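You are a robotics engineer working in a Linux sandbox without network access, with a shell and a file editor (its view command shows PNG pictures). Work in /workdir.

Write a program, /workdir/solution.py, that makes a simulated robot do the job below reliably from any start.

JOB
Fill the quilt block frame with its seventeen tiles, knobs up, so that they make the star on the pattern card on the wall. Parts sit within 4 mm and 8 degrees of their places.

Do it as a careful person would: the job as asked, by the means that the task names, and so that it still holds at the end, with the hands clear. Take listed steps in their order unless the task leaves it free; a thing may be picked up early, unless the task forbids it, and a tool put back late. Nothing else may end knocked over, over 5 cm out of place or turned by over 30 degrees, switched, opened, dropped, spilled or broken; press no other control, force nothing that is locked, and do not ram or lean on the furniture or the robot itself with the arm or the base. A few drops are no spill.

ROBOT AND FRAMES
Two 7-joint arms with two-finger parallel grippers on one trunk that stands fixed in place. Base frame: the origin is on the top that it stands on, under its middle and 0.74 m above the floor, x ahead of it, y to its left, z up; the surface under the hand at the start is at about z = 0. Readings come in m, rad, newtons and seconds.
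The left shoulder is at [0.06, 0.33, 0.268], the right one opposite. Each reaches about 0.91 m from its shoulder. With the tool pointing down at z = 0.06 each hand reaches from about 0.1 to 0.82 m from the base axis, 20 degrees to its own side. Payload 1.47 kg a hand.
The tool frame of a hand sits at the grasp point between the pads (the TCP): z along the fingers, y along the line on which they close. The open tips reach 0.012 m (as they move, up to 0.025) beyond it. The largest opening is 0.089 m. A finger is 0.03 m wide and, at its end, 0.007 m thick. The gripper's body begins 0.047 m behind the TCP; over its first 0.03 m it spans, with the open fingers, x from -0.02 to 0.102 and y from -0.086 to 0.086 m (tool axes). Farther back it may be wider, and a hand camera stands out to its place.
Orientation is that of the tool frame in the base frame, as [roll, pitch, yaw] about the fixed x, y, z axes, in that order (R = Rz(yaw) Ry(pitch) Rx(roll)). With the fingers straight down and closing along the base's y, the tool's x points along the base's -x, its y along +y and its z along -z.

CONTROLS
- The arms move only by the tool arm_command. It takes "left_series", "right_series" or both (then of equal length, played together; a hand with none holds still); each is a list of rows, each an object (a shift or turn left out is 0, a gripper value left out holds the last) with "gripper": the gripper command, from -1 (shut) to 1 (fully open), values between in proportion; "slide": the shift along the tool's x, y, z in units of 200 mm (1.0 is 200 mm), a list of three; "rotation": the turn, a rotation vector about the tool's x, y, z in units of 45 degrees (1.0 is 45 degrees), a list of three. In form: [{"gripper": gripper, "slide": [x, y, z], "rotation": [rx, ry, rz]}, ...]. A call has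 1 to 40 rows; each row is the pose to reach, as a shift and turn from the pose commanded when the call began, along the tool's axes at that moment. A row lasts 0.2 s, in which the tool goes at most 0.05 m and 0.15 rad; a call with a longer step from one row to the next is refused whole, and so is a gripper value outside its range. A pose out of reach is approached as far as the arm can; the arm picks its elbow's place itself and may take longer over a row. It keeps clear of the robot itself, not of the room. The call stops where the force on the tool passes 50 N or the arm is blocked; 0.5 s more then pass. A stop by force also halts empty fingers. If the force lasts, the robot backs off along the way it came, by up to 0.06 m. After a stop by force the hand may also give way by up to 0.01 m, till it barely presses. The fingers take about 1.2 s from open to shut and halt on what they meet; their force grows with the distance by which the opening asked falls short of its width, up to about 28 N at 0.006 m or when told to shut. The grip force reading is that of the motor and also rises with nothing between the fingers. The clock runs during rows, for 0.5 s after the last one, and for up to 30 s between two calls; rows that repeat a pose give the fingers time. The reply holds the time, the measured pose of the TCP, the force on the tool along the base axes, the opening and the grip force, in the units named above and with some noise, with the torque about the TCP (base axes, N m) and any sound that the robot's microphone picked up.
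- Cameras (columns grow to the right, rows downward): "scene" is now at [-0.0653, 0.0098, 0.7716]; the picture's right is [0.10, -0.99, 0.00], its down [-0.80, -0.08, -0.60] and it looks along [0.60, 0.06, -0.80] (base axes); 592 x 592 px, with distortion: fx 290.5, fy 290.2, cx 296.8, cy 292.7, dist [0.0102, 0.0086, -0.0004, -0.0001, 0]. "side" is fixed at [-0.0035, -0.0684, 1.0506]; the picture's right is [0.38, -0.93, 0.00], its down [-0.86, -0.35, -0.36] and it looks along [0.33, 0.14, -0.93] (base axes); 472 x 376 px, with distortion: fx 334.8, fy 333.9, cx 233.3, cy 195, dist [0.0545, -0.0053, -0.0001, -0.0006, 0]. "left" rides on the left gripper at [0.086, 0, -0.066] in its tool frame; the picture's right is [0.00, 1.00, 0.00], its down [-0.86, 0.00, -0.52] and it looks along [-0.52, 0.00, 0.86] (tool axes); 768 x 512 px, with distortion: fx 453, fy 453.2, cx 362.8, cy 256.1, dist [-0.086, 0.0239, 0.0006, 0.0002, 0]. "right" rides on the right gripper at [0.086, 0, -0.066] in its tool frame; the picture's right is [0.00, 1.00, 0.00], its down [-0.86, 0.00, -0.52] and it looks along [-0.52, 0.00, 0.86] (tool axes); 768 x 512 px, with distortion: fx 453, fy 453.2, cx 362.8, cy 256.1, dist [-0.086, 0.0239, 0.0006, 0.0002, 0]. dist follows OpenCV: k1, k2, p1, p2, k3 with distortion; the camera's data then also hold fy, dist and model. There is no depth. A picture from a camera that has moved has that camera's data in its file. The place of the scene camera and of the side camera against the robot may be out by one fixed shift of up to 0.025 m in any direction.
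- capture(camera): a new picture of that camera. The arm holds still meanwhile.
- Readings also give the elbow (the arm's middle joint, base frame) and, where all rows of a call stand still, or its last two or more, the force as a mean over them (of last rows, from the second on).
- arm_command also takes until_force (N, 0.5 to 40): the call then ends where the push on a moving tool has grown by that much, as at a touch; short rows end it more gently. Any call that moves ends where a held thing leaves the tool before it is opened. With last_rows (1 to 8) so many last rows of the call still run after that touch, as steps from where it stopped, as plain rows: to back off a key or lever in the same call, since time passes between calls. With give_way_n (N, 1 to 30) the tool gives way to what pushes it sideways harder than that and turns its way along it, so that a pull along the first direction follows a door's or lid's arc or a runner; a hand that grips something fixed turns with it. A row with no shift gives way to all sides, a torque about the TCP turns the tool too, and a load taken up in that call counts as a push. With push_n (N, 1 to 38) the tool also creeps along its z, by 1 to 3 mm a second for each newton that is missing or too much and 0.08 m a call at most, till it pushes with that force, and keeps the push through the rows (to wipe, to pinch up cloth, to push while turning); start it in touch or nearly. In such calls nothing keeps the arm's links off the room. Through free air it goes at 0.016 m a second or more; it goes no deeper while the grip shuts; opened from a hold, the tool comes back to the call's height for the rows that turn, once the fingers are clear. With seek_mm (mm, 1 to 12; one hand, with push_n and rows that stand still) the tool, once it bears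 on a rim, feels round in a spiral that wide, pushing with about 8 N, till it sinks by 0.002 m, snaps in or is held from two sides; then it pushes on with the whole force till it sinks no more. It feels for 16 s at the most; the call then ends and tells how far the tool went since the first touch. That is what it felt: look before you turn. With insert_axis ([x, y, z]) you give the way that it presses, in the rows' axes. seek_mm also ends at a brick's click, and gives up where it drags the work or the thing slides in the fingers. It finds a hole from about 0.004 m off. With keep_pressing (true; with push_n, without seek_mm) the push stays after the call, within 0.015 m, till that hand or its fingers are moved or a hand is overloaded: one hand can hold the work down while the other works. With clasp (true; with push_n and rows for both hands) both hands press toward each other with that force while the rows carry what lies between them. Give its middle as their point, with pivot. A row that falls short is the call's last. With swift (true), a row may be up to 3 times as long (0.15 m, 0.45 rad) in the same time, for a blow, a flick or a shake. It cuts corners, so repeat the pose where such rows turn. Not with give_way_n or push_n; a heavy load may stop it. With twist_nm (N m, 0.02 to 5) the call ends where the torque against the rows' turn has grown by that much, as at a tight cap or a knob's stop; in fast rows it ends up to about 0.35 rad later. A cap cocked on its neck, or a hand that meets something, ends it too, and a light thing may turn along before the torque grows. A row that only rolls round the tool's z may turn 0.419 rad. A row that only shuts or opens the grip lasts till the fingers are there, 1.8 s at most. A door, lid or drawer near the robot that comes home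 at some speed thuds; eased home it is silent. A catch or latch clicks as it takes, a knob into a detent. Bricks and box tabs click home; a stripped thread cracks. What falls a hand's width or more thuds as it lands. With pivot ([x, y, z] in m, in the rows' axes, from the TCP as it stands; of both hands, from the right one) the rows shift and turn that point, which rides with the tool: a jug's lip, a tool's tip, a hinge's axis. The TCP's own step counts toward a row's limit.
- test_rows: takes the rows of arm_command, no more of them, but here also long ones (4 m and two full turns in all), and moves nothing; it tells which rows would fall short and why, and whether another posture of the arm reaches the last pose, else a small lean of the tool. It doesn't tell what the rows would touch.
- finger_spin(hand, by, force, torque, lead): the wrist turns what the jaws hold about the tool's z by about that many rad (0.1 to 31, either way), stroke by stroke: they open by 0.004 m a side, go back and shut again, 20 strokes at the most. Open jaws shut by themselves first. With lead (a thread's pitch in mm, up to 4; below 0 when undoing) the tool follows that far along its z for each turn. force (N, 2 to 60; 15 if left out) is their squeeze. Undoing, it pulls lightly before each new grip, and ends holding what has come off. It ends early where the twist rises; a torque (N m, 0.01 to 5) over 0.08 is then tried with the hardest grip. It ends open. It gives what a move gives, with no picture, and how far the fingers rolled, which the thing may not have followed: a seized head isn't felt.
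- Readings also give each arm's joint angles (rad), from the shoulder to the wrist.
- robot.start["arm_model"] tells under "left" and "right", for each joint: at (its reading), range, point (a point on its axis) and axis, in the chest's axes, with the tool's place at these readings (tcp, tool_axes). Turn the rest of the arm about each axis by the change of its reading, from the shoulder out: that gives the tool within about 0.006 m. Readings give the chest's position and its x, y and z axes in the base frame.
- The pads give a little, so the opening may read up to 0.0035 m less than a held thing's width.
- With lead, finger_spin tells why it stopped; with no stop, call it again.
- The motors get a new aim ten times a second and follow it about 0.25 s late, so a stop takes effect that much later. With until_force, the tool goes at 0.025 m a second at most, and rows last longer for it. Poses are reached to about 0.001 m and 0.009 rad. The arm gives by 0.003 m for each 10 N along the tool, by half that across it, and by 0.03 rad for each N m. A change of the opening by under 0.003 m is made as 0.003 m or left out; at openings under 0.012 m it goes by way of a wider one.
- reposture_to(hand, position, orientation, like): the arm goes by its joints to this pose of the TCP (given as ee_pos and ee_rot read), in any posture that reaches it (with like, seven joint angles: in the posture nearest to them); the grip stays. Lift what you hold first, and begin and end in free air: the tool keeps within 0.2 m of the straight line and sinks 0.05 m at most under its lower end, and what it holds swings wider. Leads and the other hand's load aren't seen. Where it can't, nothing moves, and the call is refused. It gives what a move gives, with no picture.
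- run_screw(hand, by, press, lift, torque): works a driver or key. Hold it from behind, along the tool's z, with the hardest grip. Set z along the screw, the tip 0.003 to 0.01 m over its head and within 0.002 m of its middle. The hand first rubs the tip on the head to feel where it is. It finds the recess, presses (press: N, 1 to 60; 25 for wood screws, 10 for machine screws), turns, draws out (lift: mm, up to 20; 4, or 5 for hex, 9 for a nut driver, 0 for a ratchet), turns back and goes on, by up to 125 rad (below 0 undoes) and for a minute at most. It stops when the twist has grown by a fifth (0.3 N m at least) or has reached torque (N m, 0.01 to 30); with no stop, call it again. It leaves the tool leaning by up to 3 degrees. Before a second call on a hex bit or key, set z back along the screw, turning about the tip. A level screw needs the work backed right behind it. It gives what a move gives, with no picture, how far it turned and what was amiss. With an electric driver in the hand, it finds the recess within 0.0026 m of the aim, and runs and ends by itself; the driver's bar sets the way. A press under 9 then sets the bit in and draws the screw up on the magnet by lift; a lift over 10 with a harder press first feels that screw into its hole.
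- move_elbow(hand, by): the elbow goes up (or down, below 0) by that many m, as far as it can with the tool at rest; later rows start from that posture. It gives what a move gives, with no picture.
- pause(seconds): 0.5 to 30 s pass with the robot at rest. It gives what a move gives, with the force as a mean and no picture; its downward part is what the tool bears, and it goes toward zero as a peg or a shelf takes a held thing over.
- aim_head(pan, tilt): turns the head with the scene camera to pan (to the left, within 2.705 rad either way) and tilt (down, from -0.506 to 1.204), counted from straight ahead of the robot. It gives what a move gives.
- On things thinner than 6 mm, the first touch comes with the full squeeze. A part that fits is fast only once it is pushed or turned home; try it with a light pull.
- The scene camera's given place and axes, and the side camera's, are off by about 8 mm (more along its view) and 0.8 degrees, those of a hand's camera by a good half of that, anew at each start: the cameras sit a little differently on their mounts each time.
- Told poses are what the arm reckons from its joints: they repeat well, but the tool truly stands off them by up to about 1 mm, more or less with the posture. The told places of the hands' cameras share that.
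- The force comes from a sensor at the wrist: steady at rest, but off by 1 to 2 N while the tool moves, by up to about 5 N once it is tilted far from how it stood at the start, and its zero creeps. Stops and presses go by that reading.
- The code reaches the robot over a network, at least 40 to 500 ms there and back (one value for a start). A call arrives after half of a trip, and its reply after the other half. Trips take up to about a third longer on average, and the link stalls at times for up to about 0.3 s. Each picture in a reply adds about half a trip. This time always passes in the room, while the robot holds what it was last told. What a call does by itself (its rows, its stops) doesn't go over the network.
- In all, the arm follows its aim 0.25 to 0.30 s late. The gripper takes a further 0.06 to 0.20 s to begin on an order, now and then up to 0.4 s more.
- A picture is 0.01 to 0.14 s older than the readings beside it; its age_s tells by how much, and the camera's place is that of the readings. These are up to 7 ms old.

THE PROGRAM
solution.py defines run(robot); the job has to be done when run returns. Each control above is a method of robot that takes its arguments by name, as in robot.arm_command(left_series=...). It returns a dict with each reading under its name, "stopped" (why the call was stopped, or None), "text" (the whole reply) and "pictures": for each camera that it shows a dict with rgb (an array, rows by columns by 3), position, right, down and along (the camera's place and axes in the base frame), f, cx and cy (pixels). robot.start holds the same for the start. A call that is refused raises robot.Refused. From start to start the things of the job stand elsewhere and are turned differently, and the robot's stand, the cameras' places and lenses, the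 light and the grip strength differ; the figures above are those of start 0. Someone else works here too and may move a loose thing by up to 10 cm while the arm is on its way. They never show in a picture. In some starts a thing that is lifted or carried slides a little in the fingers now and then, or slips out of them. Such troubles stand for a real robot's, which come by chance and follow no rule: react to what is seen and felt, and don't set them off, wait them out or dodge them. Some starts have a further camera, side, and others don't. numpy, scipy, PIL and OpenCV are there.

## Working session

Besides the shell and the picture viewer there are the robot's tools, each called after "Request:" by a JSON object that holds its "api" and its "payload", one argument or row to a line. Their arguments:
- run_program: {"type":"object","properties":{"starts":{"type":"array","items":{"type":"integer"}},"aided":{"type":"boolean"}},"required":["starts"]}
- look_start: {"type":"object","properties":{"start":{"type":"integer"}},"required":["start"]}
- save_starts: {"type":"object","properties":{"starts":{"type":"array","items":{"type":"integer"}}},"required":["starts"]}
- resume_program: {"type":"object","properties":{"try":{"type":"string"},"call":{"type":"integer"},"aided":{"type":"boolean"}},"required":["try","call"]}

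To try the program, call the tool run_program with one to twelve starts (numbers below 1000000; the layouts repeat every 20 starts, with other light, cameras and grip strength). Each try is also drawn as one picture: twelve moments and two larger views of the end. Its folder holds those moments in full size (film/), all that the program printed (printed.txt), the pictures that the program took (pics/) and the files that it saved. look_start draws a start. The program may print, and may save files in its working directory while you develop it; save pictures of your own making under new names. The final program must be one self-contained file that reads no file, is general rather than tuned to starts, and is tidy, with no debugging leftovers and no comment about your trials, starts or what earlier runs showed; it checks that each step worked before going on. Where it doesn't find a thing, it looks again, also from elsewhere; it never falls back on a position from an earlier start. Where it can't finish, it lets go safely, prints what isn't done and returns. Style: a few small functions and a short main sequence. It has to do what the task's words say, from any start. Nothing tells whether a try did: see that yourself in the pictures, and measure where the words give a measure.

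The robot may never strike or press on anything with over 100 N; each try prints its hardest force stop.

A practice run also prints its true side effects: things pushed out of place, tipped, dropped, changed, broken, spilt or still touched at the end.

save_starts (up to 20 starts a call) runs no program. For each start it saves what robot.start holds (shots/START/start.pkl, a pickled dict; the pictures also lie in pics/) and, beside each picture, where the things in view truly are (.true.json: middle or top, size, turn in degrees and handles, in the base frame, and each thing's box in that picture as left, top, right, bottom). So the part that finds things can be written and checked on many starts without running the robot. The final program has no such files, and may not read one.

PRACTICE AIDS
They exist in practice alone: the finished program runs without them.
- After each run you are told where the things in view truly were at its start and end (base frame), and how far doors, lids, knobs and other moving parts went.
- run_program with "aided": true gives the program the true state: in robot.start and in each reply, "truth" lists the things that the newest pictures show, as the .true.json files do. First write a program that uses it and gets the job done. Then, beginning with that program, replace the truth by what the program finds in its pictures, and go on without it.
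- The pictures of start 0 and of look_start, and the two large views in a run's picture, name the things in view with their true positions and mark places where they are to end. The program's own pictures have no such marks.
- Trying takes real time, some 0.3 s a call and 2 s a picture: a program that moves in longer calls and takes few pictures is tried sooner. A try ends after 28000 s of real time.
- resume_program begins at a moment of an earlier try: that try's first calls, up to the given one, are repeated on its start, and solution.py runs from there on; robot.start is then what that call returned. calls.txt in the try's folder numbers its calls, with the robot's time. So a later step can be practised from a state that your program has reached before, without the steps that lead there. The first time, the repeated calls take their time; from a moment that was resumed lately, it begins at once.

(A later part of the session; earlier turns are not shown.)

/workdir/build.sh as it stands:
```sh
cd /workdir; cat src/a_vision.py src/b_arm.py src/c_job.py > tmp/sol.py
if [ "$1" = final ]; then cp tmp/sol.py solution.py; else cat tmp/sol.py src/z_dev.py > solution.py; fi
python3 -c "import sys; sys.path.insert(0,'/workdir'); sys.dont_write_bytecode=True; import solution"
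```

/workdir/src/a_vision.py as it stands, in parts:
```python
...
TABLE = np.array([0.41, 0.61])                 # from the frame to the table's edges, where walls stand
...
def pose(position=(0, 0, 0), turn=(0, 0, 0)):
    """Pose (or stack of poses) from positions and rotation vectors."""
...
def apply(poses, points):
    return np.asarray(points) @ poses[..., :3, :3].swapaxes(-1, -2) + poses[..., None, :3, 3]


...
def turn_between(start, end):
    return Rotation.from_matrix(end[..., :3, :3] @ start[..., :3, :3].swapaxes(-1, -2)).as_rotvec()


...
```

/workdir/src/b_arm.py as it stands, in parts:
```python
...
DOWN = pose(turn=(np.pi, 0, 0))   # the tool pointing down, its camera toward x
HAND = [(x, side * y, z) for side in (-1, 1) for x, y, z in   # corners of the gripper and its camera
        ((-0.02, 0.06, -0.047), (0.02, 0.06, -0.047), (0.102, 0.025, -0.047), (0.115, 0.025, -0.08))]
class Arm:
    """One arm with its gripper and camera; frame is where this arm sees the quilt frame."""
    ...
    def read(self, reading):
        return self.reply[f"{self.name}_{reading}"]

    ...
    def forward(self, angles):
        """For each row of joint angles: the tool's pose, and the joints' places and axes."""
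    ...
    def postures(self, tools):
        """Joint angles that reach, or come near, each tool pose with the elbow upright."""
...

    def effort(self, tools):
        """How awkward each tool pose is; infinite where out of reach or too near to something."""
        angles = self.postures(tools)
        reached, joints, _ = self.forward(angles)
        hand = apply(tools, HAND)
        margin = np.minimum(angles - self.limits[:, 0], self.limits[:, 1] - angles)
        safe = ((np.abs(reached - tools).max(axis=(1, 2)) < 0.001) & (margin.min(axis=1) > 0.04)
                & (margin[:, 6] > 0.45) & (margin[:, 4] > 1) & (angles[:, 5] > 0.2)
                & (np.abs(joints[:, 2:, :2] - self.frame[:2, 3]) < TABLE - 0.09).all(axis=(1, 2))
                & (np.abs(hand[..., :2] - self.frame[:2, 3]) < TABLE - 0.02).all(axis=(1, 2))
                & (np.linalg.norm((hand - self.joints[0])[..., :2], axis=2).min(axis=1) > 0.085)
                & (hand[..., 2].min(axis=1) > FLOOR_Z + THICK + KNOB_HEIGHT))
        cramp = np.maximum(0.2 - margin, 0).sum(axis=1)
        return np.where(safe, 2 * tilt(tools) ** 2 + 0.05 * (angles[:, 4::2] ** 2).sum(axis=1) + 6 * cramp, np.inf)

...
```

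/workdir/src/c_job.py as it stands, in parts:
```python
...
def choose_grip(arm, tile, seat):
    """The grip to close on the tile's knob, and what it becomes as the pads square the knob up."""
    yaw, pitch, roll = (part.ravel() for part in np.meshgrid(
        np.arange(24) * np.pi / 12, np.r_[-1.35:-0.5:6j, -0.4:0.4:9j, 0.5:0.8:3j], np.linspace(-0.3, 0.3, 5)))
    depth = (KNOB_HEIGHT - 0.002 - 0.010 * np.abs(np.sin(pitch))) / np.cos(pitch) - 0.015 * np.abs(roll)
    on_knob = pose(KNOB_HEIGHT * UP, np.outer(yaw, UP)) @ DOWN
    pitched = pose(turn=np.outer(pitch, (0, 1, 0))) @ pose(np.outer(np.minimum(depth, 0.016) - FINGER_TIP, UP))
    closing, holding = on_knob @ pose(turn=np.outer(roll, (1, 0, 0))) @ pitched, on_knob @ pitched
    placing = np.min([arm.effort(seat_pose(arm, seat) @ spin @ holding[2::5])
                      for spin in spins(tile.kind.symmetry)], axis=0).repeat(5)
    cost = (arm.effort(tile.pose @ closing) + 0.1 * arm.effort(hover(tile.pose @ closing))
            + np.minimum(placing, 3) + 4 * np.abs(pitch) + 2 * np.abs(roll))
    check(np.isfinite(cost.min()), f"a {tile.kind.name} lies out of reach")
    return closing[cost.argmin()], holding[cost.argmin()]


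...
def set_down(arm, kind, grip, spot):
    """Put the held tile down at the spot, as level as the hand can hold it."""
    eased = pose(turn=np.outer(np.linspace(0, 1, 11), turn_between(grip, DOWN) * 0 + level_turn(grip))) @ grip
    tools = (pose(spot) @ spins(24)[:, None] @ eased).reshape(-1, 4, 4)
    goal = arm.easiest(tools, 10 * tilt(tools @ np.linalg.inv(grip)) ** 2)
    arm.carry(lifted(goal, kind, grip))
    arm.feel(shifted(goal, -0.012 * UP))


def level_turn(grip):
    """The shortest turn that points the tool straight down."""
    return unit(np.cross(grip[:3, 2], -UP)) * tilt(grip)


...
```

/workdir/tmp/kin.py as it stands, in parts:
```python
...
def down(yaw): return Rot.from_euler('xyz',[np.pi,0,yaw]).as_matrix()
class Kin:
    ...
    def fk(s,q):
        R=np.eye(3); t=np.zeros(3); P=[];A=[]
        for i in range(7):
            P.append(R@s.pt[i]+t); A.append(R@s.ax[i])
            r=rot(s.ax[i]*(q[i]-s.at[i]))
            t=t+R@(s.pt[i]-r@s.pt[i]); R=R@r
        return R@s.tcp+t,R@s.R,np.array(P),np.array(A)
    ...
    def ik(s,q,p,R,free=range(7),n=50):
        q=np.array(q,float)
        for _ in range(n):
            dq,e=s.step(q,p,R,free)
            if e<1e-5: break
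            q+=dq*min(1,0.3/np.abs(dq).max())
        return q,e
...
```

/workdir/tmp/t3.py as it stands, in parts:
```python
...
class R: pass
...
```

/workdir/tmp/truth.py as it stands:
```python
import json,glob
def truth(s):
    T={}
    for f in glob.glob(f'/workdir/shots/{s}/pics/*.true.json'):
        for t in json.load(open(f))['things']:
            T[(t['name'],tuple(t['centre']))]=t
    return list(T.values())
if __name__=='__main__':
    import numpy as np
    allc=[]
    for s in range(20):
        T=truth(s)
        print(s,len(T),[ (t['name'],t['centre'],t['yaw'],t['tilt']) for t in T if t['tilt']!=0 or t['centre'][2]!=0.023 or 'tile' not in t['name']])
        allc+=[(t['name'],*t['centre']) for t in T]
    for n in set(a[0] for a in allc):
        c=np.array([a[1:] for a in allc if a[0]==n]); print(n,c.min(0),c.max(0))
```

```bash
cd /workdir && cat > tmp/t4.py <<'E'
import sys,pickle; sys.path[:0]=['/workdir/tmp']
from kin import *
np.set_printoptions(precision=2,suppress=True,linewidth=170)
d=pickle.load(open('/workdir/shots/0/start.pkl','rb')); k=Kin(d,'right')
print(np.round(k.fk(np.zeros(7))[2],4).tolist(),k.fk(np.zeros(7))[3],k.fk(np.zeros(7))[0])
for r in (.12,.15,.18,.22,.35,.5):
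    q=np.array([0,0,0,2.5,0,.5,0]); print('r',r)
    for j5 in np.arange(0,3.01,.05):
        q[4]=j5; q,e=k.ik(q,np.array([.06+r,-.33,.045]),down(0),[0,1,2,3,5,6])
        if round(j5*20)%6==0: P=k.fk(q)[2]; print('  ',q,round(e,4),'elbow',P[3]-(.06,-.33,0),'wrist',P[5]-(.06,-.33,0))
E
python3 tmp/t4.py
```

```text
[[0.0599, -0.3301, 0.2678], [0.0599, -0.3301, 0.2678], [0.0599, -0.3301, 0.5608], [0.1124, -0.33, 0.5608], [0.0349, -0.3301, 0.9033], [0.0349, -0.3301, 0.9033], [-0.0411, -0.33, 1.0003]] [[ 0.  0.  1.]
 [-0.  1.  0.]
 [-0. -0.  1.]
 [-0.  1. -0.]
 [-0.  0.  1.]
 [-0.  1. -0.]
 [-0.  0.  1.]] [-0.04 -0.33  1.15]
r 0.12
   [-0.   -2.29 -0.    3.55  0.    1.88 -0.  ] 0.0047 elbow [-0.26  0.    0.12] wrist [ 0.05 -0.    0.29]
   [ 0.11 -2.29  0.36  3.55  0.3   1.9  -0.02] 0.0163 elbow [-0.25 -0.01  0.11] wrist [0.05 0.   0.29]
   [ 0.2  -2.21  0.71  3.54  0.6   1.89 -0.05] 0.0227 elbow [-0.26 -0.02  0.12] wrist [0.05 0.   0.29]
   [ 0.25 -2.13  1.04  3.54  0.9   1.9  -0.09] 0.0197 elbow [-0.27 -0.02  0.13] wrist [0.05 0.01 0.29]
   [ 0.25 -2.06  1.36  3.52  1.2   1.95 -0.14] 0.0094 elbow [-0.27 -0.02  0.14] wrist [0.05 0.01 0.29]
   [ 0.24 -2.04  1.69  3.51  1.5   2.05 -0.18] 0.0027 elbow [-0.26 -0.01  0.13] wrist [0.05 0.01 0.29]
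   [ 0.25 -2.03  2.01  3.52  1.8   2.16 -0.16] 0.0055 elbow [-0.26 -0.02  0.12] wrist [0.05 0.01 0.29]
   [ 0.24 -2.    2.29  3.53  2.1   2.23 -0.12] 0.01 elbow [-0.25 -0.02  0.11] wrist [0.05 0.01 0.29]
   [ 0.21 -1.92  2.54  3.54  2.4   2.24 -0.07] 0.0106 elbow [-0.26 -0.02  0.13] wrist [0.05 0.   0.29]
   [ 0.13 -1.88  2.78  3.55  2.7   2.26 -0.04] 0.01 elbow [-0.26 -0.02  0.13] wrist [0.05 0.   0.29]
   [ 0.04 -1.86  3.03  3.55  3.    2.27 -0.01] 0.0055 elbow [-0.27 -0.01  0.13] wrist [0.05 0.   0.29]
r 0.15
   [-0.   -1.16 -0.    3.37  0.    0.93 -0.  ] 0.0 elbow [-0.25  0.    0.43] wrist [ 0.07 -0.    0.29]
   [-0.06 -1.16  0.26  3.36  0.3   0.95 -0.13] 0.0 elbow [-0.25  0.03  0.43] wrist [0.07 0.01 0.29]
   [-0.14 -1.17  0.54  3.35  0.6   1.   -0.27] 0.0 elbow [-0.25  0.06  0.42] wrist [0.08 0.02 0.29]
   [-0.27 -1.24  0.84  3.32  0.9   1.12 -0.42] 0.0 elbow [-0.25  0.11  0.4 ] wrist [0.08 0.03 0.29]
   [-0.45 -1.46  1.18  3.28  1.2   1.4  -0.58] 0.0 elbow [-0.24  0.17  0.32] wrist [0.09 0.04 0.29]
   [-0.57 -1.98  1.55  3.26  1.5   1.97 -0.7 ] 0.0 elbow [-0.2   0.19  0.15] wrist [0.09 0.05 0.29]
   [-0.45 -2.47  1.96  3.27  1.8   2.51 -0.65] 0.0 elbow [-0.13  0.12  0.03] wrist [0.09 0.05 0.29]
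   [-0.21 -2.62  2.35  3.3   2.1   2.72 -0.49] 0.0 elbow [-0.1   0.06 -0.01] wrist [0.08 0.04 0.29]
   [-0.06 -2.64  2.65  3.33  2.4   2.8  -0.33] 0.0 elbow [-0.1   0.03 -0.01] wrist [0.08 0.02 0.29]
   [-0.01 -2.63  2.87  3.36  2.7   2.83 -0.19] 0.0 elbow [-0.1   0.01 -0.01] wrist [0.08 0.01 0.29]
   [ 0.   -2.61  3.06  3.37  3.    2.84 -0.06] 0.0 elbow [-0.1   0.   -0.01] wrist [0.07 0.   0.29]
r 0.18
   [-0.   -0.78 -0.    3.25  0.    0.67 -0.  ] 0.0 elbow [-0.17 -0.    0.51] wrist [ 0.1  -0.    0.29]
   [-0.12 -0.79  0.27  3.25  0.3   0.68 -0.16] 0.0 elbow [-0.17  0.03  0.51] wrist [0.1  0.01 0.29]
   [-0.26 -0.82  0.55  3.23  0.6   0.74 -0.33] 0.0 elbow [-0.17  0.07  0.5 ] wrist [0.11 0.02 0.29]
   [-0.46 -0.91  0.86  3.2   0.9   0.88 -0.51] 0.0 elbow [-0.17  0.13  0.47] wrist [0.11 0.04 0.29]
   [-0.68 -1.2   1.19  3.16  1.2   1.19 -0.7 ] 0.0 elbow [-0.18  0.21  0.39] wrist [0.12 0.05 0.29]
   [-0.85 -1.87  1.5   3.13  1.5   1.88 -0.83] 0.0 elbow [-0.15  0.25  0.18] wrist [0.13 0.06 0.29]
   [-0.78 -2.54  1.8   3.14  1.8   2.54 -0.78] 0.0 elbow [-0.08  0.15  0.02] wrist [0.13 0.05 0.29]
   [-0.51 -2.77  2.19  3.18  2.1   2.79 -0.6 ] 0.0 elbow [-0.05  0.08 -0.02] wrist [0.12 0.04 0.29]
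   [-0.25 -2.82  2.56  3.22  2.4   2.88 -0.42] 0.0 elbow [-0.04  0.04 -0.02] wrist [0.11 0.03 0.29]
   [-0.11 -2.82  2.83  3.24  2.7   2.91 -0.24] 0.0 elbow [-0.04  0.02 -0.03] wrist [0.11 0.02 0.29]
   [-0.03 -2.82  3.05  3.25  3.    2.93 -0.08] 0.0 elbow [-0.04  0.01 -0.03] wrist [0.1  0.01 0.29]
r 0.22
   [-0.   -0.5  -0.    3.12  0.    0.52 -0.  ] 0.0 elbow [-0.09 -0.    0.55] wrist [ 0.14 -0.    0.29]
   [-0.21 -0.51  0.32  3.11  0.3   0.54 -0.19] 0.0 elbow [-0.09  0.04  0.55] wrist [0.15 0.01 0.29]
   [-0.43 -0.56  0.65  3.09  0.6   0.6  -0.38] 0.0 elbow [-0.1   0.08  0.54] wrist [0.15 0.03 0.29]
   [-0.68 -0.69  0.98  3.06  0.9   0.74 -0.58] 0.0 elbow [-0.1   0.14  0.51] wrist [0.16 0.04 0.29]
   [-0.92 -1.02  1.27  3.02  1.2   1.06 -0.78] 0.0 elbow [-0.11  0.22  0.43] wrist [0.17 0.05 0.29]
   [-1.08 -1.75  1.47  2.98  1.5   1.77 -0.92] 0.0 elbow [-0.09  0.28  0.22] wrist [0.17 0.06 0.29]
   [-1.1  -2.51  1.61  3.    1.8   2.49 -0.86] 0.0 elbow [-0.03  0.18  0.03] wrist [0.17 0.06 0.29]
   [-0.96 -2.82  1.83  3.04  2.1   2.78 -0.68] 0.0 elbow [-0.    0.09 -0.01] wrist [0.16 0.05 0.29]
   [-0.68 -2.93  2.2   3.08  2.4   2.89 -0.47] 0.0 elbow [ 0.    0.05 -0.03] wrist [0.15 0.03 0.29]
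   [-0.37 -2.97  2.61  3.1   2.7   2.93 -0.28] 0.0 elbow [ 0.    0.03 -0.03] wrist [0.15 0.02 0.29]
   [-0.11 -2.97  2.98  3.12  3.    2.95 -0.09] 0.0 elbow [ 0.    0.01 -0.03] wrist [0.14 0.01 0.29]
r 0.35
   [ 0.   -0.01 -0.    2.68  0.    0.47 -0.  ] 0.0 elbow [ 0.05 -0.    0.56] wrist [ 0.27 -0.    0.29]
   [-1.48 -0.14  1.53  2.67  0.3   0.49 -0.22] 0.0 elbow [0.05 0.04 0.56] wrist [0.28 0.02 0.29]
   [-1.51 -0.31  1.6   2.65  0.6   0.57 -0.44] 0.0 elbow [0.05 0.09 0.55] wrist [0.28 0.03 0.29]
   [-1.52 -0.54  1.62  2.61  0.9   0.72 -0.65] 0.0 elbow [0.04 0.16 0.52] wrist [0.29 0.05 0.29]
   [-1.51 -0.93  1.58  2.57  1.2   1.04 -0.84] 0.0 elbow [0.04 0.24 0.44] wrist [0.3  0.06 0.29]
   [-1.54 -1.56  1.5   2.55  1.5   1.6  -0.95] 0.0 elbow [0.04 0.29 0.28] wrist [0.31 0.06 0.29]
   [-1.64 -2.21  1.35  2.56  1.8   2.21 -0.91] 0.0 elbow [0.07 0.24 0.1 ] wrist [0.3  0.06 0.29]
   [-1.81 -2.6   1.17  2.6   2.1   2.56 -0.74] 0.0 elbow [0.09 0.15 0.03] wrist [0.29 0.05 0.29]
   [-2.04 -2.81  0.97  2.63  2.4   2.73 -0.54] 0.0 elbow [0.1  0.09 0.  ] wrist [0.28 0.04 0.29]
   [-2.37 -2.92  0.68  2.66  2.7   2.81 -0.32] 0.0 elbow [ 0.1   0.05 -0.01] wrist [0.28 0.02 0.29]
   [-2.86 -2.97  0.25  2.68  3.    2.84 -0.1 ] 0.0 elbow [ 0.1   0.01 -0.01] wrist [0.27 0.01 0.29]
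r 0.5
   [-0.    0.38  0.    2.12  0.    0.64 -0.  ] 0.0 elbow [ 0.16 -0.    0.52] wrist [ 0.42 -0.    0.29]
   [ 0.45  0.42 -0.46  2.11  0.3   0.67 -0.21] 0.0 elbow [0.16 0.05 0.52] wrist [0.43 0.02 0.29]
   [ 0.79  0.55 -0.83  2.09  0.6   0.75 -0.42] 0.0 elbow [0.16 0.1  0.5 ] wrist [0.43 0.03 0.29]
   [ 1.02  0.77 -1.11  2.06  0.9   0.91 -0.6 ] 0.0 elbow [0.16 0.16 0.46] wrist [0.44 0.04 0.29]
   [ 1.15  1.09 -1.35  2.03  1.2   1.19 -0.75] 0.0 elbow [0.15 0.22 0.39] wrist [0.44 0.05 0.29]
   [ 1.19  1.5  -1.59  2.01  1.5   1.56 -0.82] 0.0 elbow [0.16 0.25 0.29] wrist [0.45 0.06 0.29]
   [ 1.13  1.93 -1.85  2.01  1.8   1.96 -0.79] 0.0 elbow [0.17 0.23 0.18] wrist [0.45 0.05 0.29]
   [ 0.97  2.26 -2.11  2.04  2.1   2.27 -0.68] 0.0 elbow [0.17 0.18 0.1 ] wrist [0.44 0.05 0.29]
   [ 0.75  2.47 -2.39  2.08  2.4   2.46 -0.51] 0.0 elbow [0.18 0.12 0.06] wrist [0.43 0.04 0.29]
   [ 0.47  2.59 -2.68  2.1   2.7   2.56 -0.31] 0.0 elbow [0.18 0.07 0.04] wrist [0.43 0.02 0.29]
   [ 0.15  2.64 -2.99  2.12  3.    2.61 -0.1 ] 0.0 elbow [0.18 0.02 0.04] wrist [0.42 0.01 0.29]
```

```bash
cd /workdir && cat > tmp/t4.py <<'E'
import sys,pickle; sys.path[:0]=['/workdir/tmp']
from kin import *
np.set_printoptions(precision=2,suppress=True,linewidth=170)
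d=pickle.load(open('/workdir/shots/0/start.pkl','rb')); k=Kin(d,'right')
for z in (.045,.13):
 for r in (.11,.15,.18,.22,.35,.5):
    q=np.array([0,0,0,2.8,3.1,-.5,3.1]); print('r',r,'z',z)
    for j5 in (3.1,2.9,2.7,2.5):
        q[4]=j5; q,e=k.ik(q,np.array([.06+r,-.33,z]),down(0),[0,1,2,3,5,6])
        if j5<3: P=k.fk(q)[2]; print('  ',q,round(e,4),'elbow',P[3]-(.06,-.33,0),'wrist',P[5]-(.06,-.33,0))
E
python3 tmp/t4.py; ls runs/006_start0/film
```

```text
r 0.11 z 0.045
   [ 0.5  -0.33 -0.34  2.99  2.9  -0.48  3.53] 0.0 elbow [-0.03 -0.04  0.56] wrist [0.18 0.03 0.29]
   [ 0.84 -0.41 -0.56  3.01  2.7  -0.52  3.85] 0.0 elbow [-0.03 -0.07  0.55] wrist [0.17 0.05 0.29]
   [ 1.12 -0.52 -0.73  3.05  2.5  -0.59  4.15] 0.0 elbow [-0.02 -0.12  0.54] wrist [0.15 0.06 0.29]
r 0.15 z 0.045
   [ 0.69 -0.2  -0.58  2.85  2.9  -0.47  3.48] 0.0 elbow [ 0.01 -0.03  0.56] wrist [0.22 0.03 0.29]
   [ 1.04 -0.28 -0.83  2.88  2.7  -0.5   3.76] 0.0 elbow [ 0.01 -0.06  0.56] wrist [0.21 0.04 0.29]
   [ 1.26 -0.39 -0.97  2.91  2.5  -0.56  4.04] 0.0 elbow [ 0.02 -0.09  0.55] wrist [0.2  0.06 0.29]
r 0.18 z 0.045
   [ 1.09 -0.13 -0.99  2.75  2.9  -0.47  3.46] 0.0 elbow [ 0.03 -0.03  0.56] wrist [0.25 0.02 0.29]
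   [ 1.34 -0.23 -1.16  2.77  2.7  -0.5   3.73] 0.0 elbow [ 0.04 -0.06  0.56] wrist [0.24 0.04 0.29]
   [ 1.47 -0.34 -1.21  2.8   2.5  -0.56  3.98] 0.0 elbow [ 0.04 -0.09  0.55] wrist [0.23 0.06 0.29]
r 0.22 z 0.045
   [-1.13  0.12  1.22  2.61  2.9  -0.5   3.44] 0.0 elbow [ 0.07 -0.03  0.56] wrist [0.29 0.02 0.29]
   [-1.3   0.22  1.46  2.63  2.7  -0.53  3.68] 0.0 elbow [ 0.07 -0.05  0.55] wrist [0.29 0.04 0.29]
   [-1.36  0.33  1.58  2.66  2.5  -0.58  3.92] 0.0 elbow [ 0.07 -0.08  0.54] wrist [0.27 0.05 0.29]
r 0.35 z 0.045
   [-0.3   0.41  0.38  2.12  2.9  -0.65  3.39] 0.0 elbow [ 0.16 -0.03  0.52] wrist [0.42 0.02 0.29]
   [-0.52  0.45  0.66  2.14  2.7  -0.68  3.59] 0.0 elbow [ 0.16 -0.05  0.51] wrist [0.42 0.03 0.29]
   [-0.7   0.53  0.91  2.17  2.5  -0.74  3.78] 0.0 elbow [ 0.16 -0.08  0.5 ] wrist [0.41 0.05 0.29]
r 0.5 z 0.045
   [-0.15  0.84  0.27  1.36  2.9  -0.97  3.31] 0.0 elbow [ 0.25 -0.02  0.42] wrist [0.57 0.01 0.29]
   [-0.27  0.88  0.49  1.38  2.7  -1.    3.45] 0.0 elbow [ 0.25 -0.04  0.42] wrist [0.57 0.02 0.29]
   [-0.38  0.93  0.7   1.4   2.5  -1.04  3.58] 0.0 elbow [ 0.25 -0.07  0.41] wrist [0.57 0.03 0.29]
r 0.11 z 0.13
   [ 0.54 -0.67 -0.31  2.9   2.9  -0.91  3.59] 0.0 elbow [-0.11 -0.09  0.53] wrist [0.18 0.03 0.38]
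   [ 0.96 -0.81 -0.52  2.93  2.7  -1.    3.98] 0.0 elbow [-0.08 -0.16  0.5 ] wrist [0.16 0.06 0.38]
   [ 1.38 -1.07 -0.69  2.98  2.5  -1.2   4.41] 0.0 elbow [-0.01 -0.24  0.44] wrist [0.13 0.07 0.38]
r 0.15 z 0.13
   [ 0.56 -0.49 -0.39  2.77  2.9  -0.84  3.52] 0.0 elbow [-0.07 -0.07  0.55] wrist [0.22 0.03 0.38]
   [ 0.95 -0.61 -0.63  2.8   2.7  -0.91  3.84] 0.0 elbow [-0.05 -0.13  0.53] wrist [0.21 0.05 0.38]
   [ 1.27 -0.82 -0.79  2.84  2.5  -1.04  4.17] 0.0 elbow [-0.02 -0.19  0.5 ] wrist [0.19 0.06 0.38]
r 0.18 z 0.13
   [ 0.64 -0.38 -0.49  2.68  2.9  -0.81  3.49] 0.0 elbow [-0.04 -0.06  0.56] wrist [0.25 0.03 0.38]
   [ 1.02 -0.5  -0.75  2.7   2.7  -0.87  3.78] 0.0 elbow [-0.03 -0.11  0.54] wrist [0.24 0.04 0.38]
   [ 1.3  -0.69 -0.9   2.74  2.5  -0.99  4.07] 0.0 elbow [-0.   -0.17  0.51] wrist [0.23 0.06 0.38]
r 0.22 z 0.13
   [ 0.87 -0.26 -0.74  2.55  2.9  -0.8   3.46] 0.0 elbow [ 0.   -0.05  0.56] wrist [0.29 0.02 0.38]
   [ 1.22 -0.4  -0.98  2.57  2.7  -0.85  3.72] 0.0 elbow [ 0.01 -0.1   0.55] wrist [0.28 0.04 0.38]
   [ 1.43 -0.58 -1.08  2.6   2.5  -0.95  3.98] 0.0 elbow [ 0.03 -0.15  0.53] wrist [0.27 0.06 0.38]
r 0.35 z 0.13
   [-0.61  0.28  0.72  2.07  2.9  -0.88  3.39] 0.0 elbow [ 0.12 -0.04  0.54] wrist [0.42 0.02 0.38]
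   [-0.89  0.39  1.09  2.09  2.7  -0.92  3.59] 0.0 elbow [ 0.12 -0.07  0.53] wrist [0.42 0.03 0.38]
   [-1.02  0.54  1.33  2.11  2.5  -0.99  3.8 ] 0.0 elbow [ 0.13 -0.11  0.51] wrist [0.41 0.05 0.38]
r 0.5 z 0.13
   [-0.18  0.74  0.33  1.29  2.9  -1.14  3.31] 0.0 elbow [ 0.23 -0.03  0.45] wrist [0.57 0.01 0.38]
   [-0.32  0.79  0.59  1.31  2.7  -1.18  3.44] 0.0 elbow [ 0.24 -0.05  0.44] wrist [0.57 0.02 0.38]
   [-0.44  0.86  0.84  1.33  2.5  -1.23  3.57] 0.0 elbow [ 0.24 -0.07  0.43] wrist [0.57 0.03 0.38]
00_0s.png
01_13s.png
02_31s.png
03_42s.png
04_53s.png
05_70s.png
06_82s.png
07_101s.png
08_113s.png
09_127s.png
10_150s.png
11_160s.png
```

View /workdir/runs/006_start0/film.png

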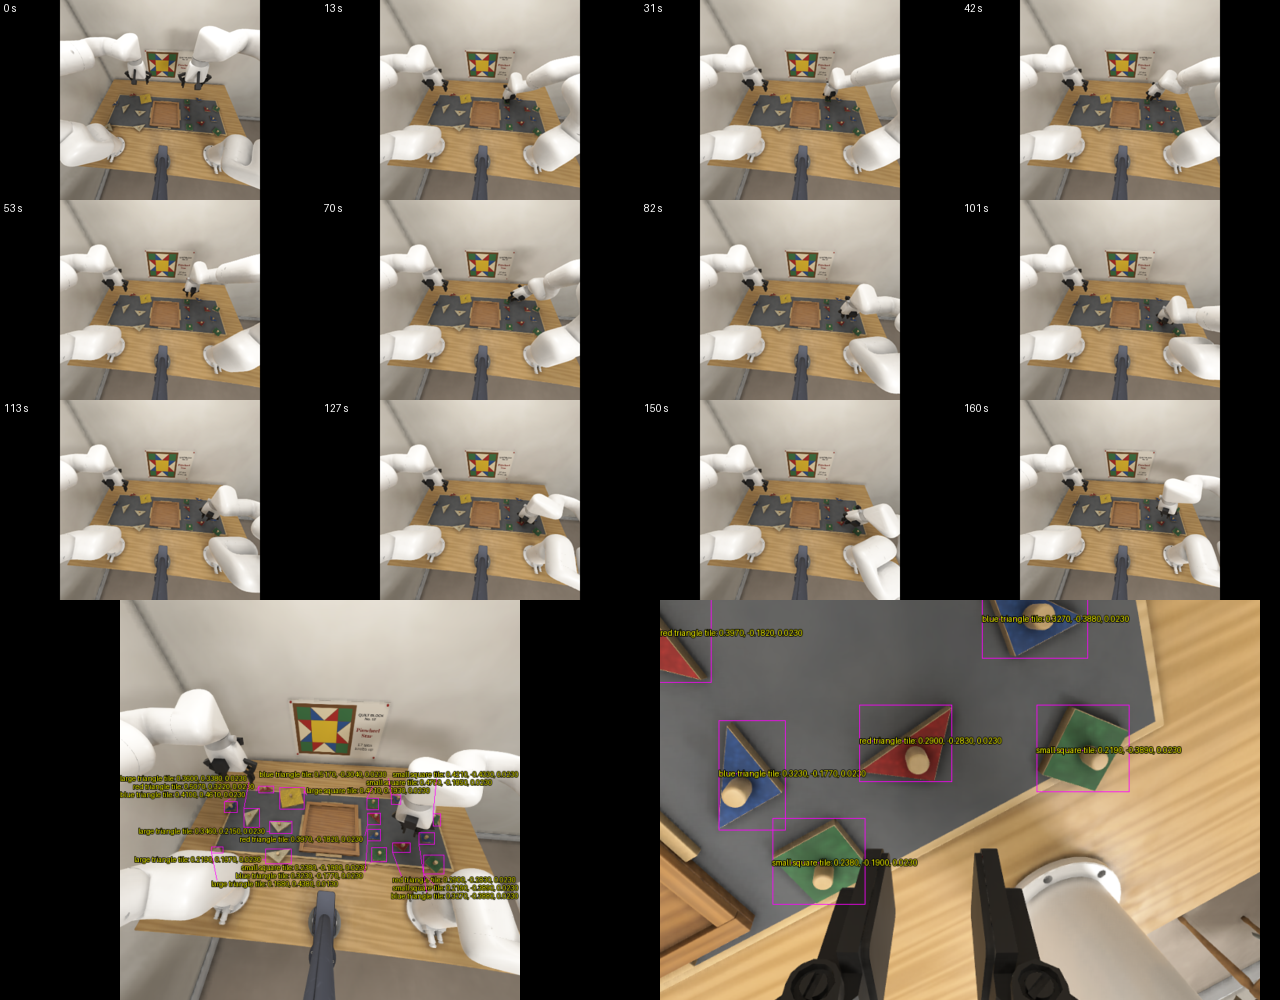

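```bash
cd /workdir && cat > tmp/t5.py <<'E'
from t3 import *
r=R(); r.start=pickle.load(open(f'/workdir/shots/0/start.pkl','rb'))
a=Arm(r,'right',pose((.34,0,.025)))
for rr in (.2,.17,.15,.13,.11):
  for p in (0.1,.2,.3,.4,.5,-.3):
    T=(pose((.06+rr,-.33,.045))@DOWN@pose(turn=(0,-p,0)))[None]
    q=a.postures(T); print(rr,p,q,a.effort(T),np.abs(a.forward(q)[0]-T).max().round(4),apply(T,HAND)[...,2].min().round(3))
E
cd tmp; python3 t5.py
```

```text
0.2 0.1 [[-0.    -0.506  0.     3.097  0.     0.65  -0.   ]] [inf] 0.0 0.082
0.2 0.2 [[-0.    -0.399  0.     3.01   0.     0.73  -0.   ]] [inf] 0.0 0.071
0.2 0.3 [[-0.    -0.297  0.     2.925  0.     0.814 -0.   ]] [inf] 0.0 0.06
0.2 0.4 [[-0.    -0.197  0.     2.839 -0.     0.899 -0.   ]] [inf] 0.0 0.049
0.2 0.5 [[-0.    -0.1    0.     2.755 -0.     0.986 -0.   ]] [inf] 0.0 0.037
0.2 -0.3 [[-0.    -1.288  0.     3.497  0.     0.633 -0.001]] [inf] 0.0 0.084
0.17 0.1 [[-0.    -0.698  0.     3.198  0.     0.742 -0.   ]] [inf] 0.0 0.082
0.17 0.2 [[-0.    -0.552  0.     3.109  0.     0.785 -0.   ]] [inf] 0.0 0.071
0.17 0.3 [[-0.    -0.425  0.     3.024  0.     0.843 -0.   ]] [inf] 0.0 0.06
0.17 0.4 [[-0.    -0.308  0.     2.939 -0.     0.91  -0.   ]] [inf] 0.0 0.049
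0.17 0.5 [[-0.    -0.197  0.     2.856 -0.     0.983 -0.   ]] [inf] 0.0 0.037
0.17 -0.3 [[-0.    -1.248  0.     3.513  0.     0.58  -0.   ]] [inf] 0.0261 0.084
0.15 0.1 [[-0.    -0.873  0.     3.266  0.     0.848 -0.   ]] [inf] 0.0 0.082
0.15 0.2 [[-0.    -0.681  0.     3.176  0.     0.847 -0.   ]] [inf] 0.0 0.071
0.15 0.3 [[-0.    -0.526  0.     3.089  0.     0.879 -0.   ]] [inf] 0.0 0.06
0.15 0.4 [[-0.    -0.392  0.     3.005 -0.     0.928 -0.   ]] [inf] 0.0 0.049
0.15 0.5 [[-0.    -0.269  0.     2.923 -0.     0.988 -0.   ]] [inf] 0.0 0.037
0.15 -0.3 [[ 0.    -1.292  0.     3.521  0.     0.624 -0.   ]] [inf] 0.0439 0.084
0.13 0.1 [[-0.    -1.12   0.     3.338  0.     1.024 -0.   ]] [inf] 0.0 0.082
0.13 0.2 [[-0.    -0.845  0.     3.243  0.     0.943 -0.   ]] [inf] 0.0 0.071
0.13 0.3 [[-0.    -0.648  0.     3.155  0.     0.935 -0.   ]] [inf] 0.0 0.06
0.13 0.4 [[-0.    -0.488  0.     3.071 -0.     0.959 -0.   ]] [inf] 0.0 0.049
0.13 0.5 [[-0.    -0.349  0.     2.989 -0.     1.001 -0.   ]] [inf] 0.0 0.037
0.13 -0.3 [[ 0.001 -1.326  0.     3.522  0.     0.667  0.001]] [inf] 0.0622 0.084
0.11 0.1 [[-0.    -1.523  0.     3.419  0.     1.345 -0.   ]] [inf] 0.0 0.082
0.11 0.2 [[-0.    -1.067  0.     3.312  0.     1.097 -0.   ]] [inf] 0.0 0.071
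0.11 0.3 [[-0.    -0.801  0.     3.222  0.     1.02  -0.   ]] [inf] 0.0 0.06
0.11 0.4 [[-0.    -0.603  0.     3.137 -0.     1.007 -0.   ]] [inf] 0.0 0.049
0.11 0.5 [[-0.    -0.44   0.     3.056 -0.     1.026 -0.   ]] [inf] 0.0 0.037
0.11 -0.3 [[ 0.002 -1.338  0.     3.518 -0.     0.694  0.002]] [inf] 0.0808 0.084
```

```bash
cd /workdir && python3 - <<'E'
s=open('src/b_arm.py').read()
s=s.replace('''                & (np.abs(joints[:, 2:, :2] - self.frame[:2, 3]) < TABLE - 0.09).all(axis=(1, 2))
                & (np.abs(hand[..., :2] - self.frame[:2, 3]) < TABLE - 0.02).all(axis=(1, 2))
''','''                & (self.wall_gap(joints[:, 2:]) > 0.085) & (self.wall_gap(hand) > 0.02)
''')
s=s.replace('''    def effort(self''','''    def wall_gap(self, points):
        x, y, _ = (points - self.frame[:3, 3]).T
        return np.minimum(TABLE[0] - x, TABLE[1] - np.abs(y)).min(axis=0)

    def effort(self''')
open('src/b_arm.py','w').write(s)
E
sh build.sh; python3 tmp/t3.py
```

```text
['b', 'b', 'b', 'b', 'r', 'r', 'r', 'r']
['b', 'b', 'b', 'b', 'r', 'r', 'r', 'r']
['b', 'b', 'b', 'b', 'r', 'r', 'r', 'r']
['b', 'b', 'b', 'b', 'r', 'r', 'r', 'r']
0 [0.355 0.012]  |c r0.20 t0: p0 m17 j7 1.3 |g r0.17 t0: p0 m17 j7 1.5 |c r0.16 t21: p17 m24 j7 0.4 0.2
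1 [ 0.335 -0.1  ]  |g r0.18 t0: p0 m17 j7 1.6 |b r0.49 t16: p0 m0 j7 1.3 |c r0.20 t22: p37 m38 j7 -2.4 |b r0.18 t0: p0 m17 j7 -1.6 0.2
2 [0.359 0.064]  |g r0.59 t21: p0 m0 j7 -0.3 |r r0.48 t17: p0 m0 j7 -0.8 |c r0.18 t0: p0 m17 j7 1.6 |g r0.17 t0: p0 m17 j7 1.5 |c r0.17 t0: p0 m17 j7 1.6 0.2
3 [0.347 0.008]  |b r0.48 t21: p0 m0 j7 -0.0 |g r0.17 t0: p0 m17 j7 1.6 |g r0.16 t0: p0 m17 j7 1.5 |c r0.15 t0: p0 m17 j7 1.5 0.2
4 [ 0.311 -0.116]  |g r0.13 t0: p6 m18 j7 1.2 |b r0.13 t0: p11 m21 j7 -1.1 0.2
5 [ 0.355 -0.004]  |b r0.38 t14: p0 m9 j7 1.6 |g r0.19 t0: p0 m17 j7 1.3 |c r0.18 t21: p11 m21 j7 -0.6 |c r0.18 t0: p0 m17 j7 1.5 |b r0.16 t0: p0 m17 j7 1.5 0.2
6 [0.343 0.004]  |c r0.16 t11: p11 m21 j7 -0.9 |b r0.47 t16: p0 m0 j7 0.7 |g r0.19 t0: p0 m17 j7 -1.4 |c r0.16 t0: p0 m17 j7 1.5 |b r0.15 t0: p0 m17 j7 -1.5 0.2
7 [0.359 0.06 ]  |c r0.14 t8: p17 m24 j7 -0.7 |b r0.49 t20: p0 m0 j7 -0.6 |g r0.17 t0: p0 m17 j7 1.6 |b r0.15 t0: p0 m17 j7 -1.6 0.2
8 [0.363 0.004]  |c r0.13 t9: p23 m28 j7 0.7 |b r0.15 t0: p0 m17 j7 -1.5 0.2
9 [ 0.391 -0.004]  |c r0.14 t9: p23 m28 j7 0.6 |b r0.17 t0: p0 m17 j7 -1.6 0.2
10 [0.371 0.036]  |r r0.15 t0: p0 m17 j7 -1.5 |c r0.20 t0: p0 m17 j7 1.4 0.2
11 [ 0.371 -0.096]  |g r0.18 t0: p0 m17 j7 1.5 |c r0.13 t10: p23 m28 j7 0.7 |b r0.15 t0: p0 m17 j7 -1.6 0.2
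12 [ 0.363 -0.012]  |b r0.47 t14: p0 m0 j7 -0.9 |g r0.17 t11: p0 m17 j7 -1.3 |c r0.31 t14: p0 m9 j7 -0.2 |c r0.15 t0: p0 m17 j7 1.6 |b r0.16 t0: p0 m17 j7 1.4 0.2
13 [0.367 0.012]  |r r0.49 t90 FAIL [0.546 0.272 0.009] |g r0.17 t0: p0 m17 j7 1.5 |c r0.19 t0: p0 m17 j7 1.2 |c r0.14 t10: p23 m28 j7 0.6 0.2
14 [ 0.307 -0.112]  |g r0.11 t0: p17 m24 j7 -0.8 |b r0.17 t0: p0 m17 j7 -1.5 |r r0.16 t0: p0 m17 j7 -1.5 |c r0.14 t12: p37 m40 j7 -2.3 0.2
15 [0.347 0.048]  |g r0.18 t0: p0 m17 j7 -1.5 |c r0.17 t0: p0 m17 j7 -1.6 |b r0.47 t12: p0 m0 j7 -0.2 |b r0.16 t16: p29 m29 j7 0.2 0.2
16 [0.379 0.   ]  |c r0.33 t12: p0 m0 j7 -0.3 |b r0.47 t15: p0 m0 j7 0.8 |g r0.15 t0: p0 m17 j7 1.5 |c r0.18 t0: p0 m17 j7 1.5 |b r0.16 t0: p0 m17 j7 1.5 0.2
17 [0.355 0.032]  |r r0.48 t18: p0 m0 j7 1.2 |c r0.17 t0: p0 m17 j7 1.5 |g r0.13 t15: p38 m38 j7 0.1 |c r0.18 t8: p0 m17 j7 1.4 |b r0.22 t16: p0 m17 j7 -1.0 0.2
18 [ 0.355 -0.02 ]  |c r0.21 t14: p0 m17 j7 1.8 |g r0.15 t12: p17 m24 j7 -0.7 |c r0.18 t0: p0 m17 j7 1.5 |b r0.17 t0: p0 m17 j7 1.5 0.2
19 [0.379 0.096]  |c r0.16 t8: p6 m18 j7 -1.4 0.2
```

```bash
cd /workdir && python3 - <<'E'
s=open('src/c_job.py').read()
s=s.replace("np.r_[-1.35:-0.5:6j, -0.4:0.4:9j, 0.5:0.8:3j]","np.arange(-9, 15) / 10")
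s=s.replace("turn_between(grip, DOWN) * 0 + level_turn(grip)","level_turn(grip)")
open('src/c_job.py','w').write(s)
E
sh build.sh; python3 tmp/t3.py | grep -E "^13|FAIL"; cat runs/006_start0/pics/004_right.json
```

```text
13 [0.367 0.012]  |r r0.49 t90: p80 m80 j7 0.4 |g r0.17 t0: p0 m17 j7 1.5 |c r0.19 t0: p0 m17 j7 1.2 |c r0.14 t10: p23 m28 j7 0.6 0.2
{"position": [0.5635, -0.1897, 0.1917], "right": [0.0027, -1.0, 0.0042], "down": [-0.8546, -0.0001, 0.5193], "along": [-0.5193, -0.0051, -0.8546], "f": 453.0, "cx": 362.8, "cy": 256.1, "fy": 453.2, "dist": [-0.086, 0.0239, 0.0006, 0.0002, 0], "model": "radial", "age_s": 0.022}
```

Request:
{"api": "run_program", "payload": {
  "starts": [0]
}}

```text
start 0: the program ran to its end; ended at 1041 s after 638 calls; force stops 0; side effects: none; picture: runs/007_start0/film.png
truly, at the start (base frame, m): large square tile middle [0.481, 0.193, 0.023], turned 110.0 degrees; small square tile middle [0.475, -0.19, 0.023], turned -90.0 degrees; large triangle tile middle [0.346, 0.215, 0.023], turned -45.0 degrees; blue triangle tile middle [0.41, 0.461, 0.023], turned 13.0 degrees; red triangle tile middle [0.507, 0.322, 0.023], turned 150.0 degrees; small square tile middle [0.421, -0.433, 0.023], turned 59.0 degrees; large triangle tile middle [0.219, 0.197, 0.023], turned -30.0 degrees; blue triangle tile middle [0.517, -0.304, 0.023], turned -71.0 degrees; red triangle tile middle [0.397, -0.182, 0.023], turned 90.0 degrees; small square tile middle [0.238, -0.19, 0.023], turned -90.0 degrees; large triangle tile middle [0.36, 0.338, 0.023], turned -152.0 degrees; blue triangle tile middle [0.323, -0.177, 0.023], turned 0.0 degrees; red triangle tile middle [0.289, -0.283, 0.023], turned -38.0 degrees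; small square tile middle [0.219, -0.389, 0.023], turned 43.0 degrees; large triangle tile middle [0.168, 0.438, 0.013], turned 124.0 degrees; blue triangle tile middle [0.327, -0.388, 0.023], turned -90.0 degrees
truly, at the end (base frame, m): large square tile middle [0.34, 0.0, 0.031], turned 90.0 degrees; small square tile middle [0.265, 0.075, 0.031], turned 0.0 degrees; large triangle tile middle [0.441, 0.0, 0.031], turned -45.0 degrees; blue triangle tile middle [0.366, -0.075, 0.031], turned -180.0 degrees; red triangle tile middle [0.315, -0.076, 0.031], turned -90.0 degrees; small square tile middle [0.416, -0.076, 0.031], turned 90.0 degrees; large triangle tile middle [0.339, 0.1, 0.031], turned 45.0 degrees; blue triangle tile middle [0.314, 0.076, 0.031], turned 0.0 degrees; red triangle tile middle [0.416, -0.025, 0.031], turned 0.0 degrees; small square tile middle [0.416, 0.075, 0.031], turned 0.0 degrees; large triangle tile middle [0.24, 0.0, 0.031], turned 135.0 degrees; blue triangle tile middle [0.416, 0.026, 0.031], turned -90.0 degrees; red triangle tile middle [0.366, 0.076, 0.031], turned 89.0 degrees; small square tile middle [0.265, -0.075, 0.031], turned -180.0 degrees; large triangle tile middle [0.341, -0.1, 0.031], turned -135.0 degrees; blue triangle tile middle [0.264, -0.026, 0.031], turned 91.0 degrees
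Looking again, as a cream triangle has tipped in the fingers.
Looking again, as no loose yellow square is in view.
Looking again, as a tile does not sit right.
Looking again, as a tile does not sit right.
Looking again, as a tile does not sit right.
Looking again, as a tile does not sit right.
Looking again, as a tile does not sit right.
Looking again, as no loose yellow square is in view.
Not done: ['yellow square']
```

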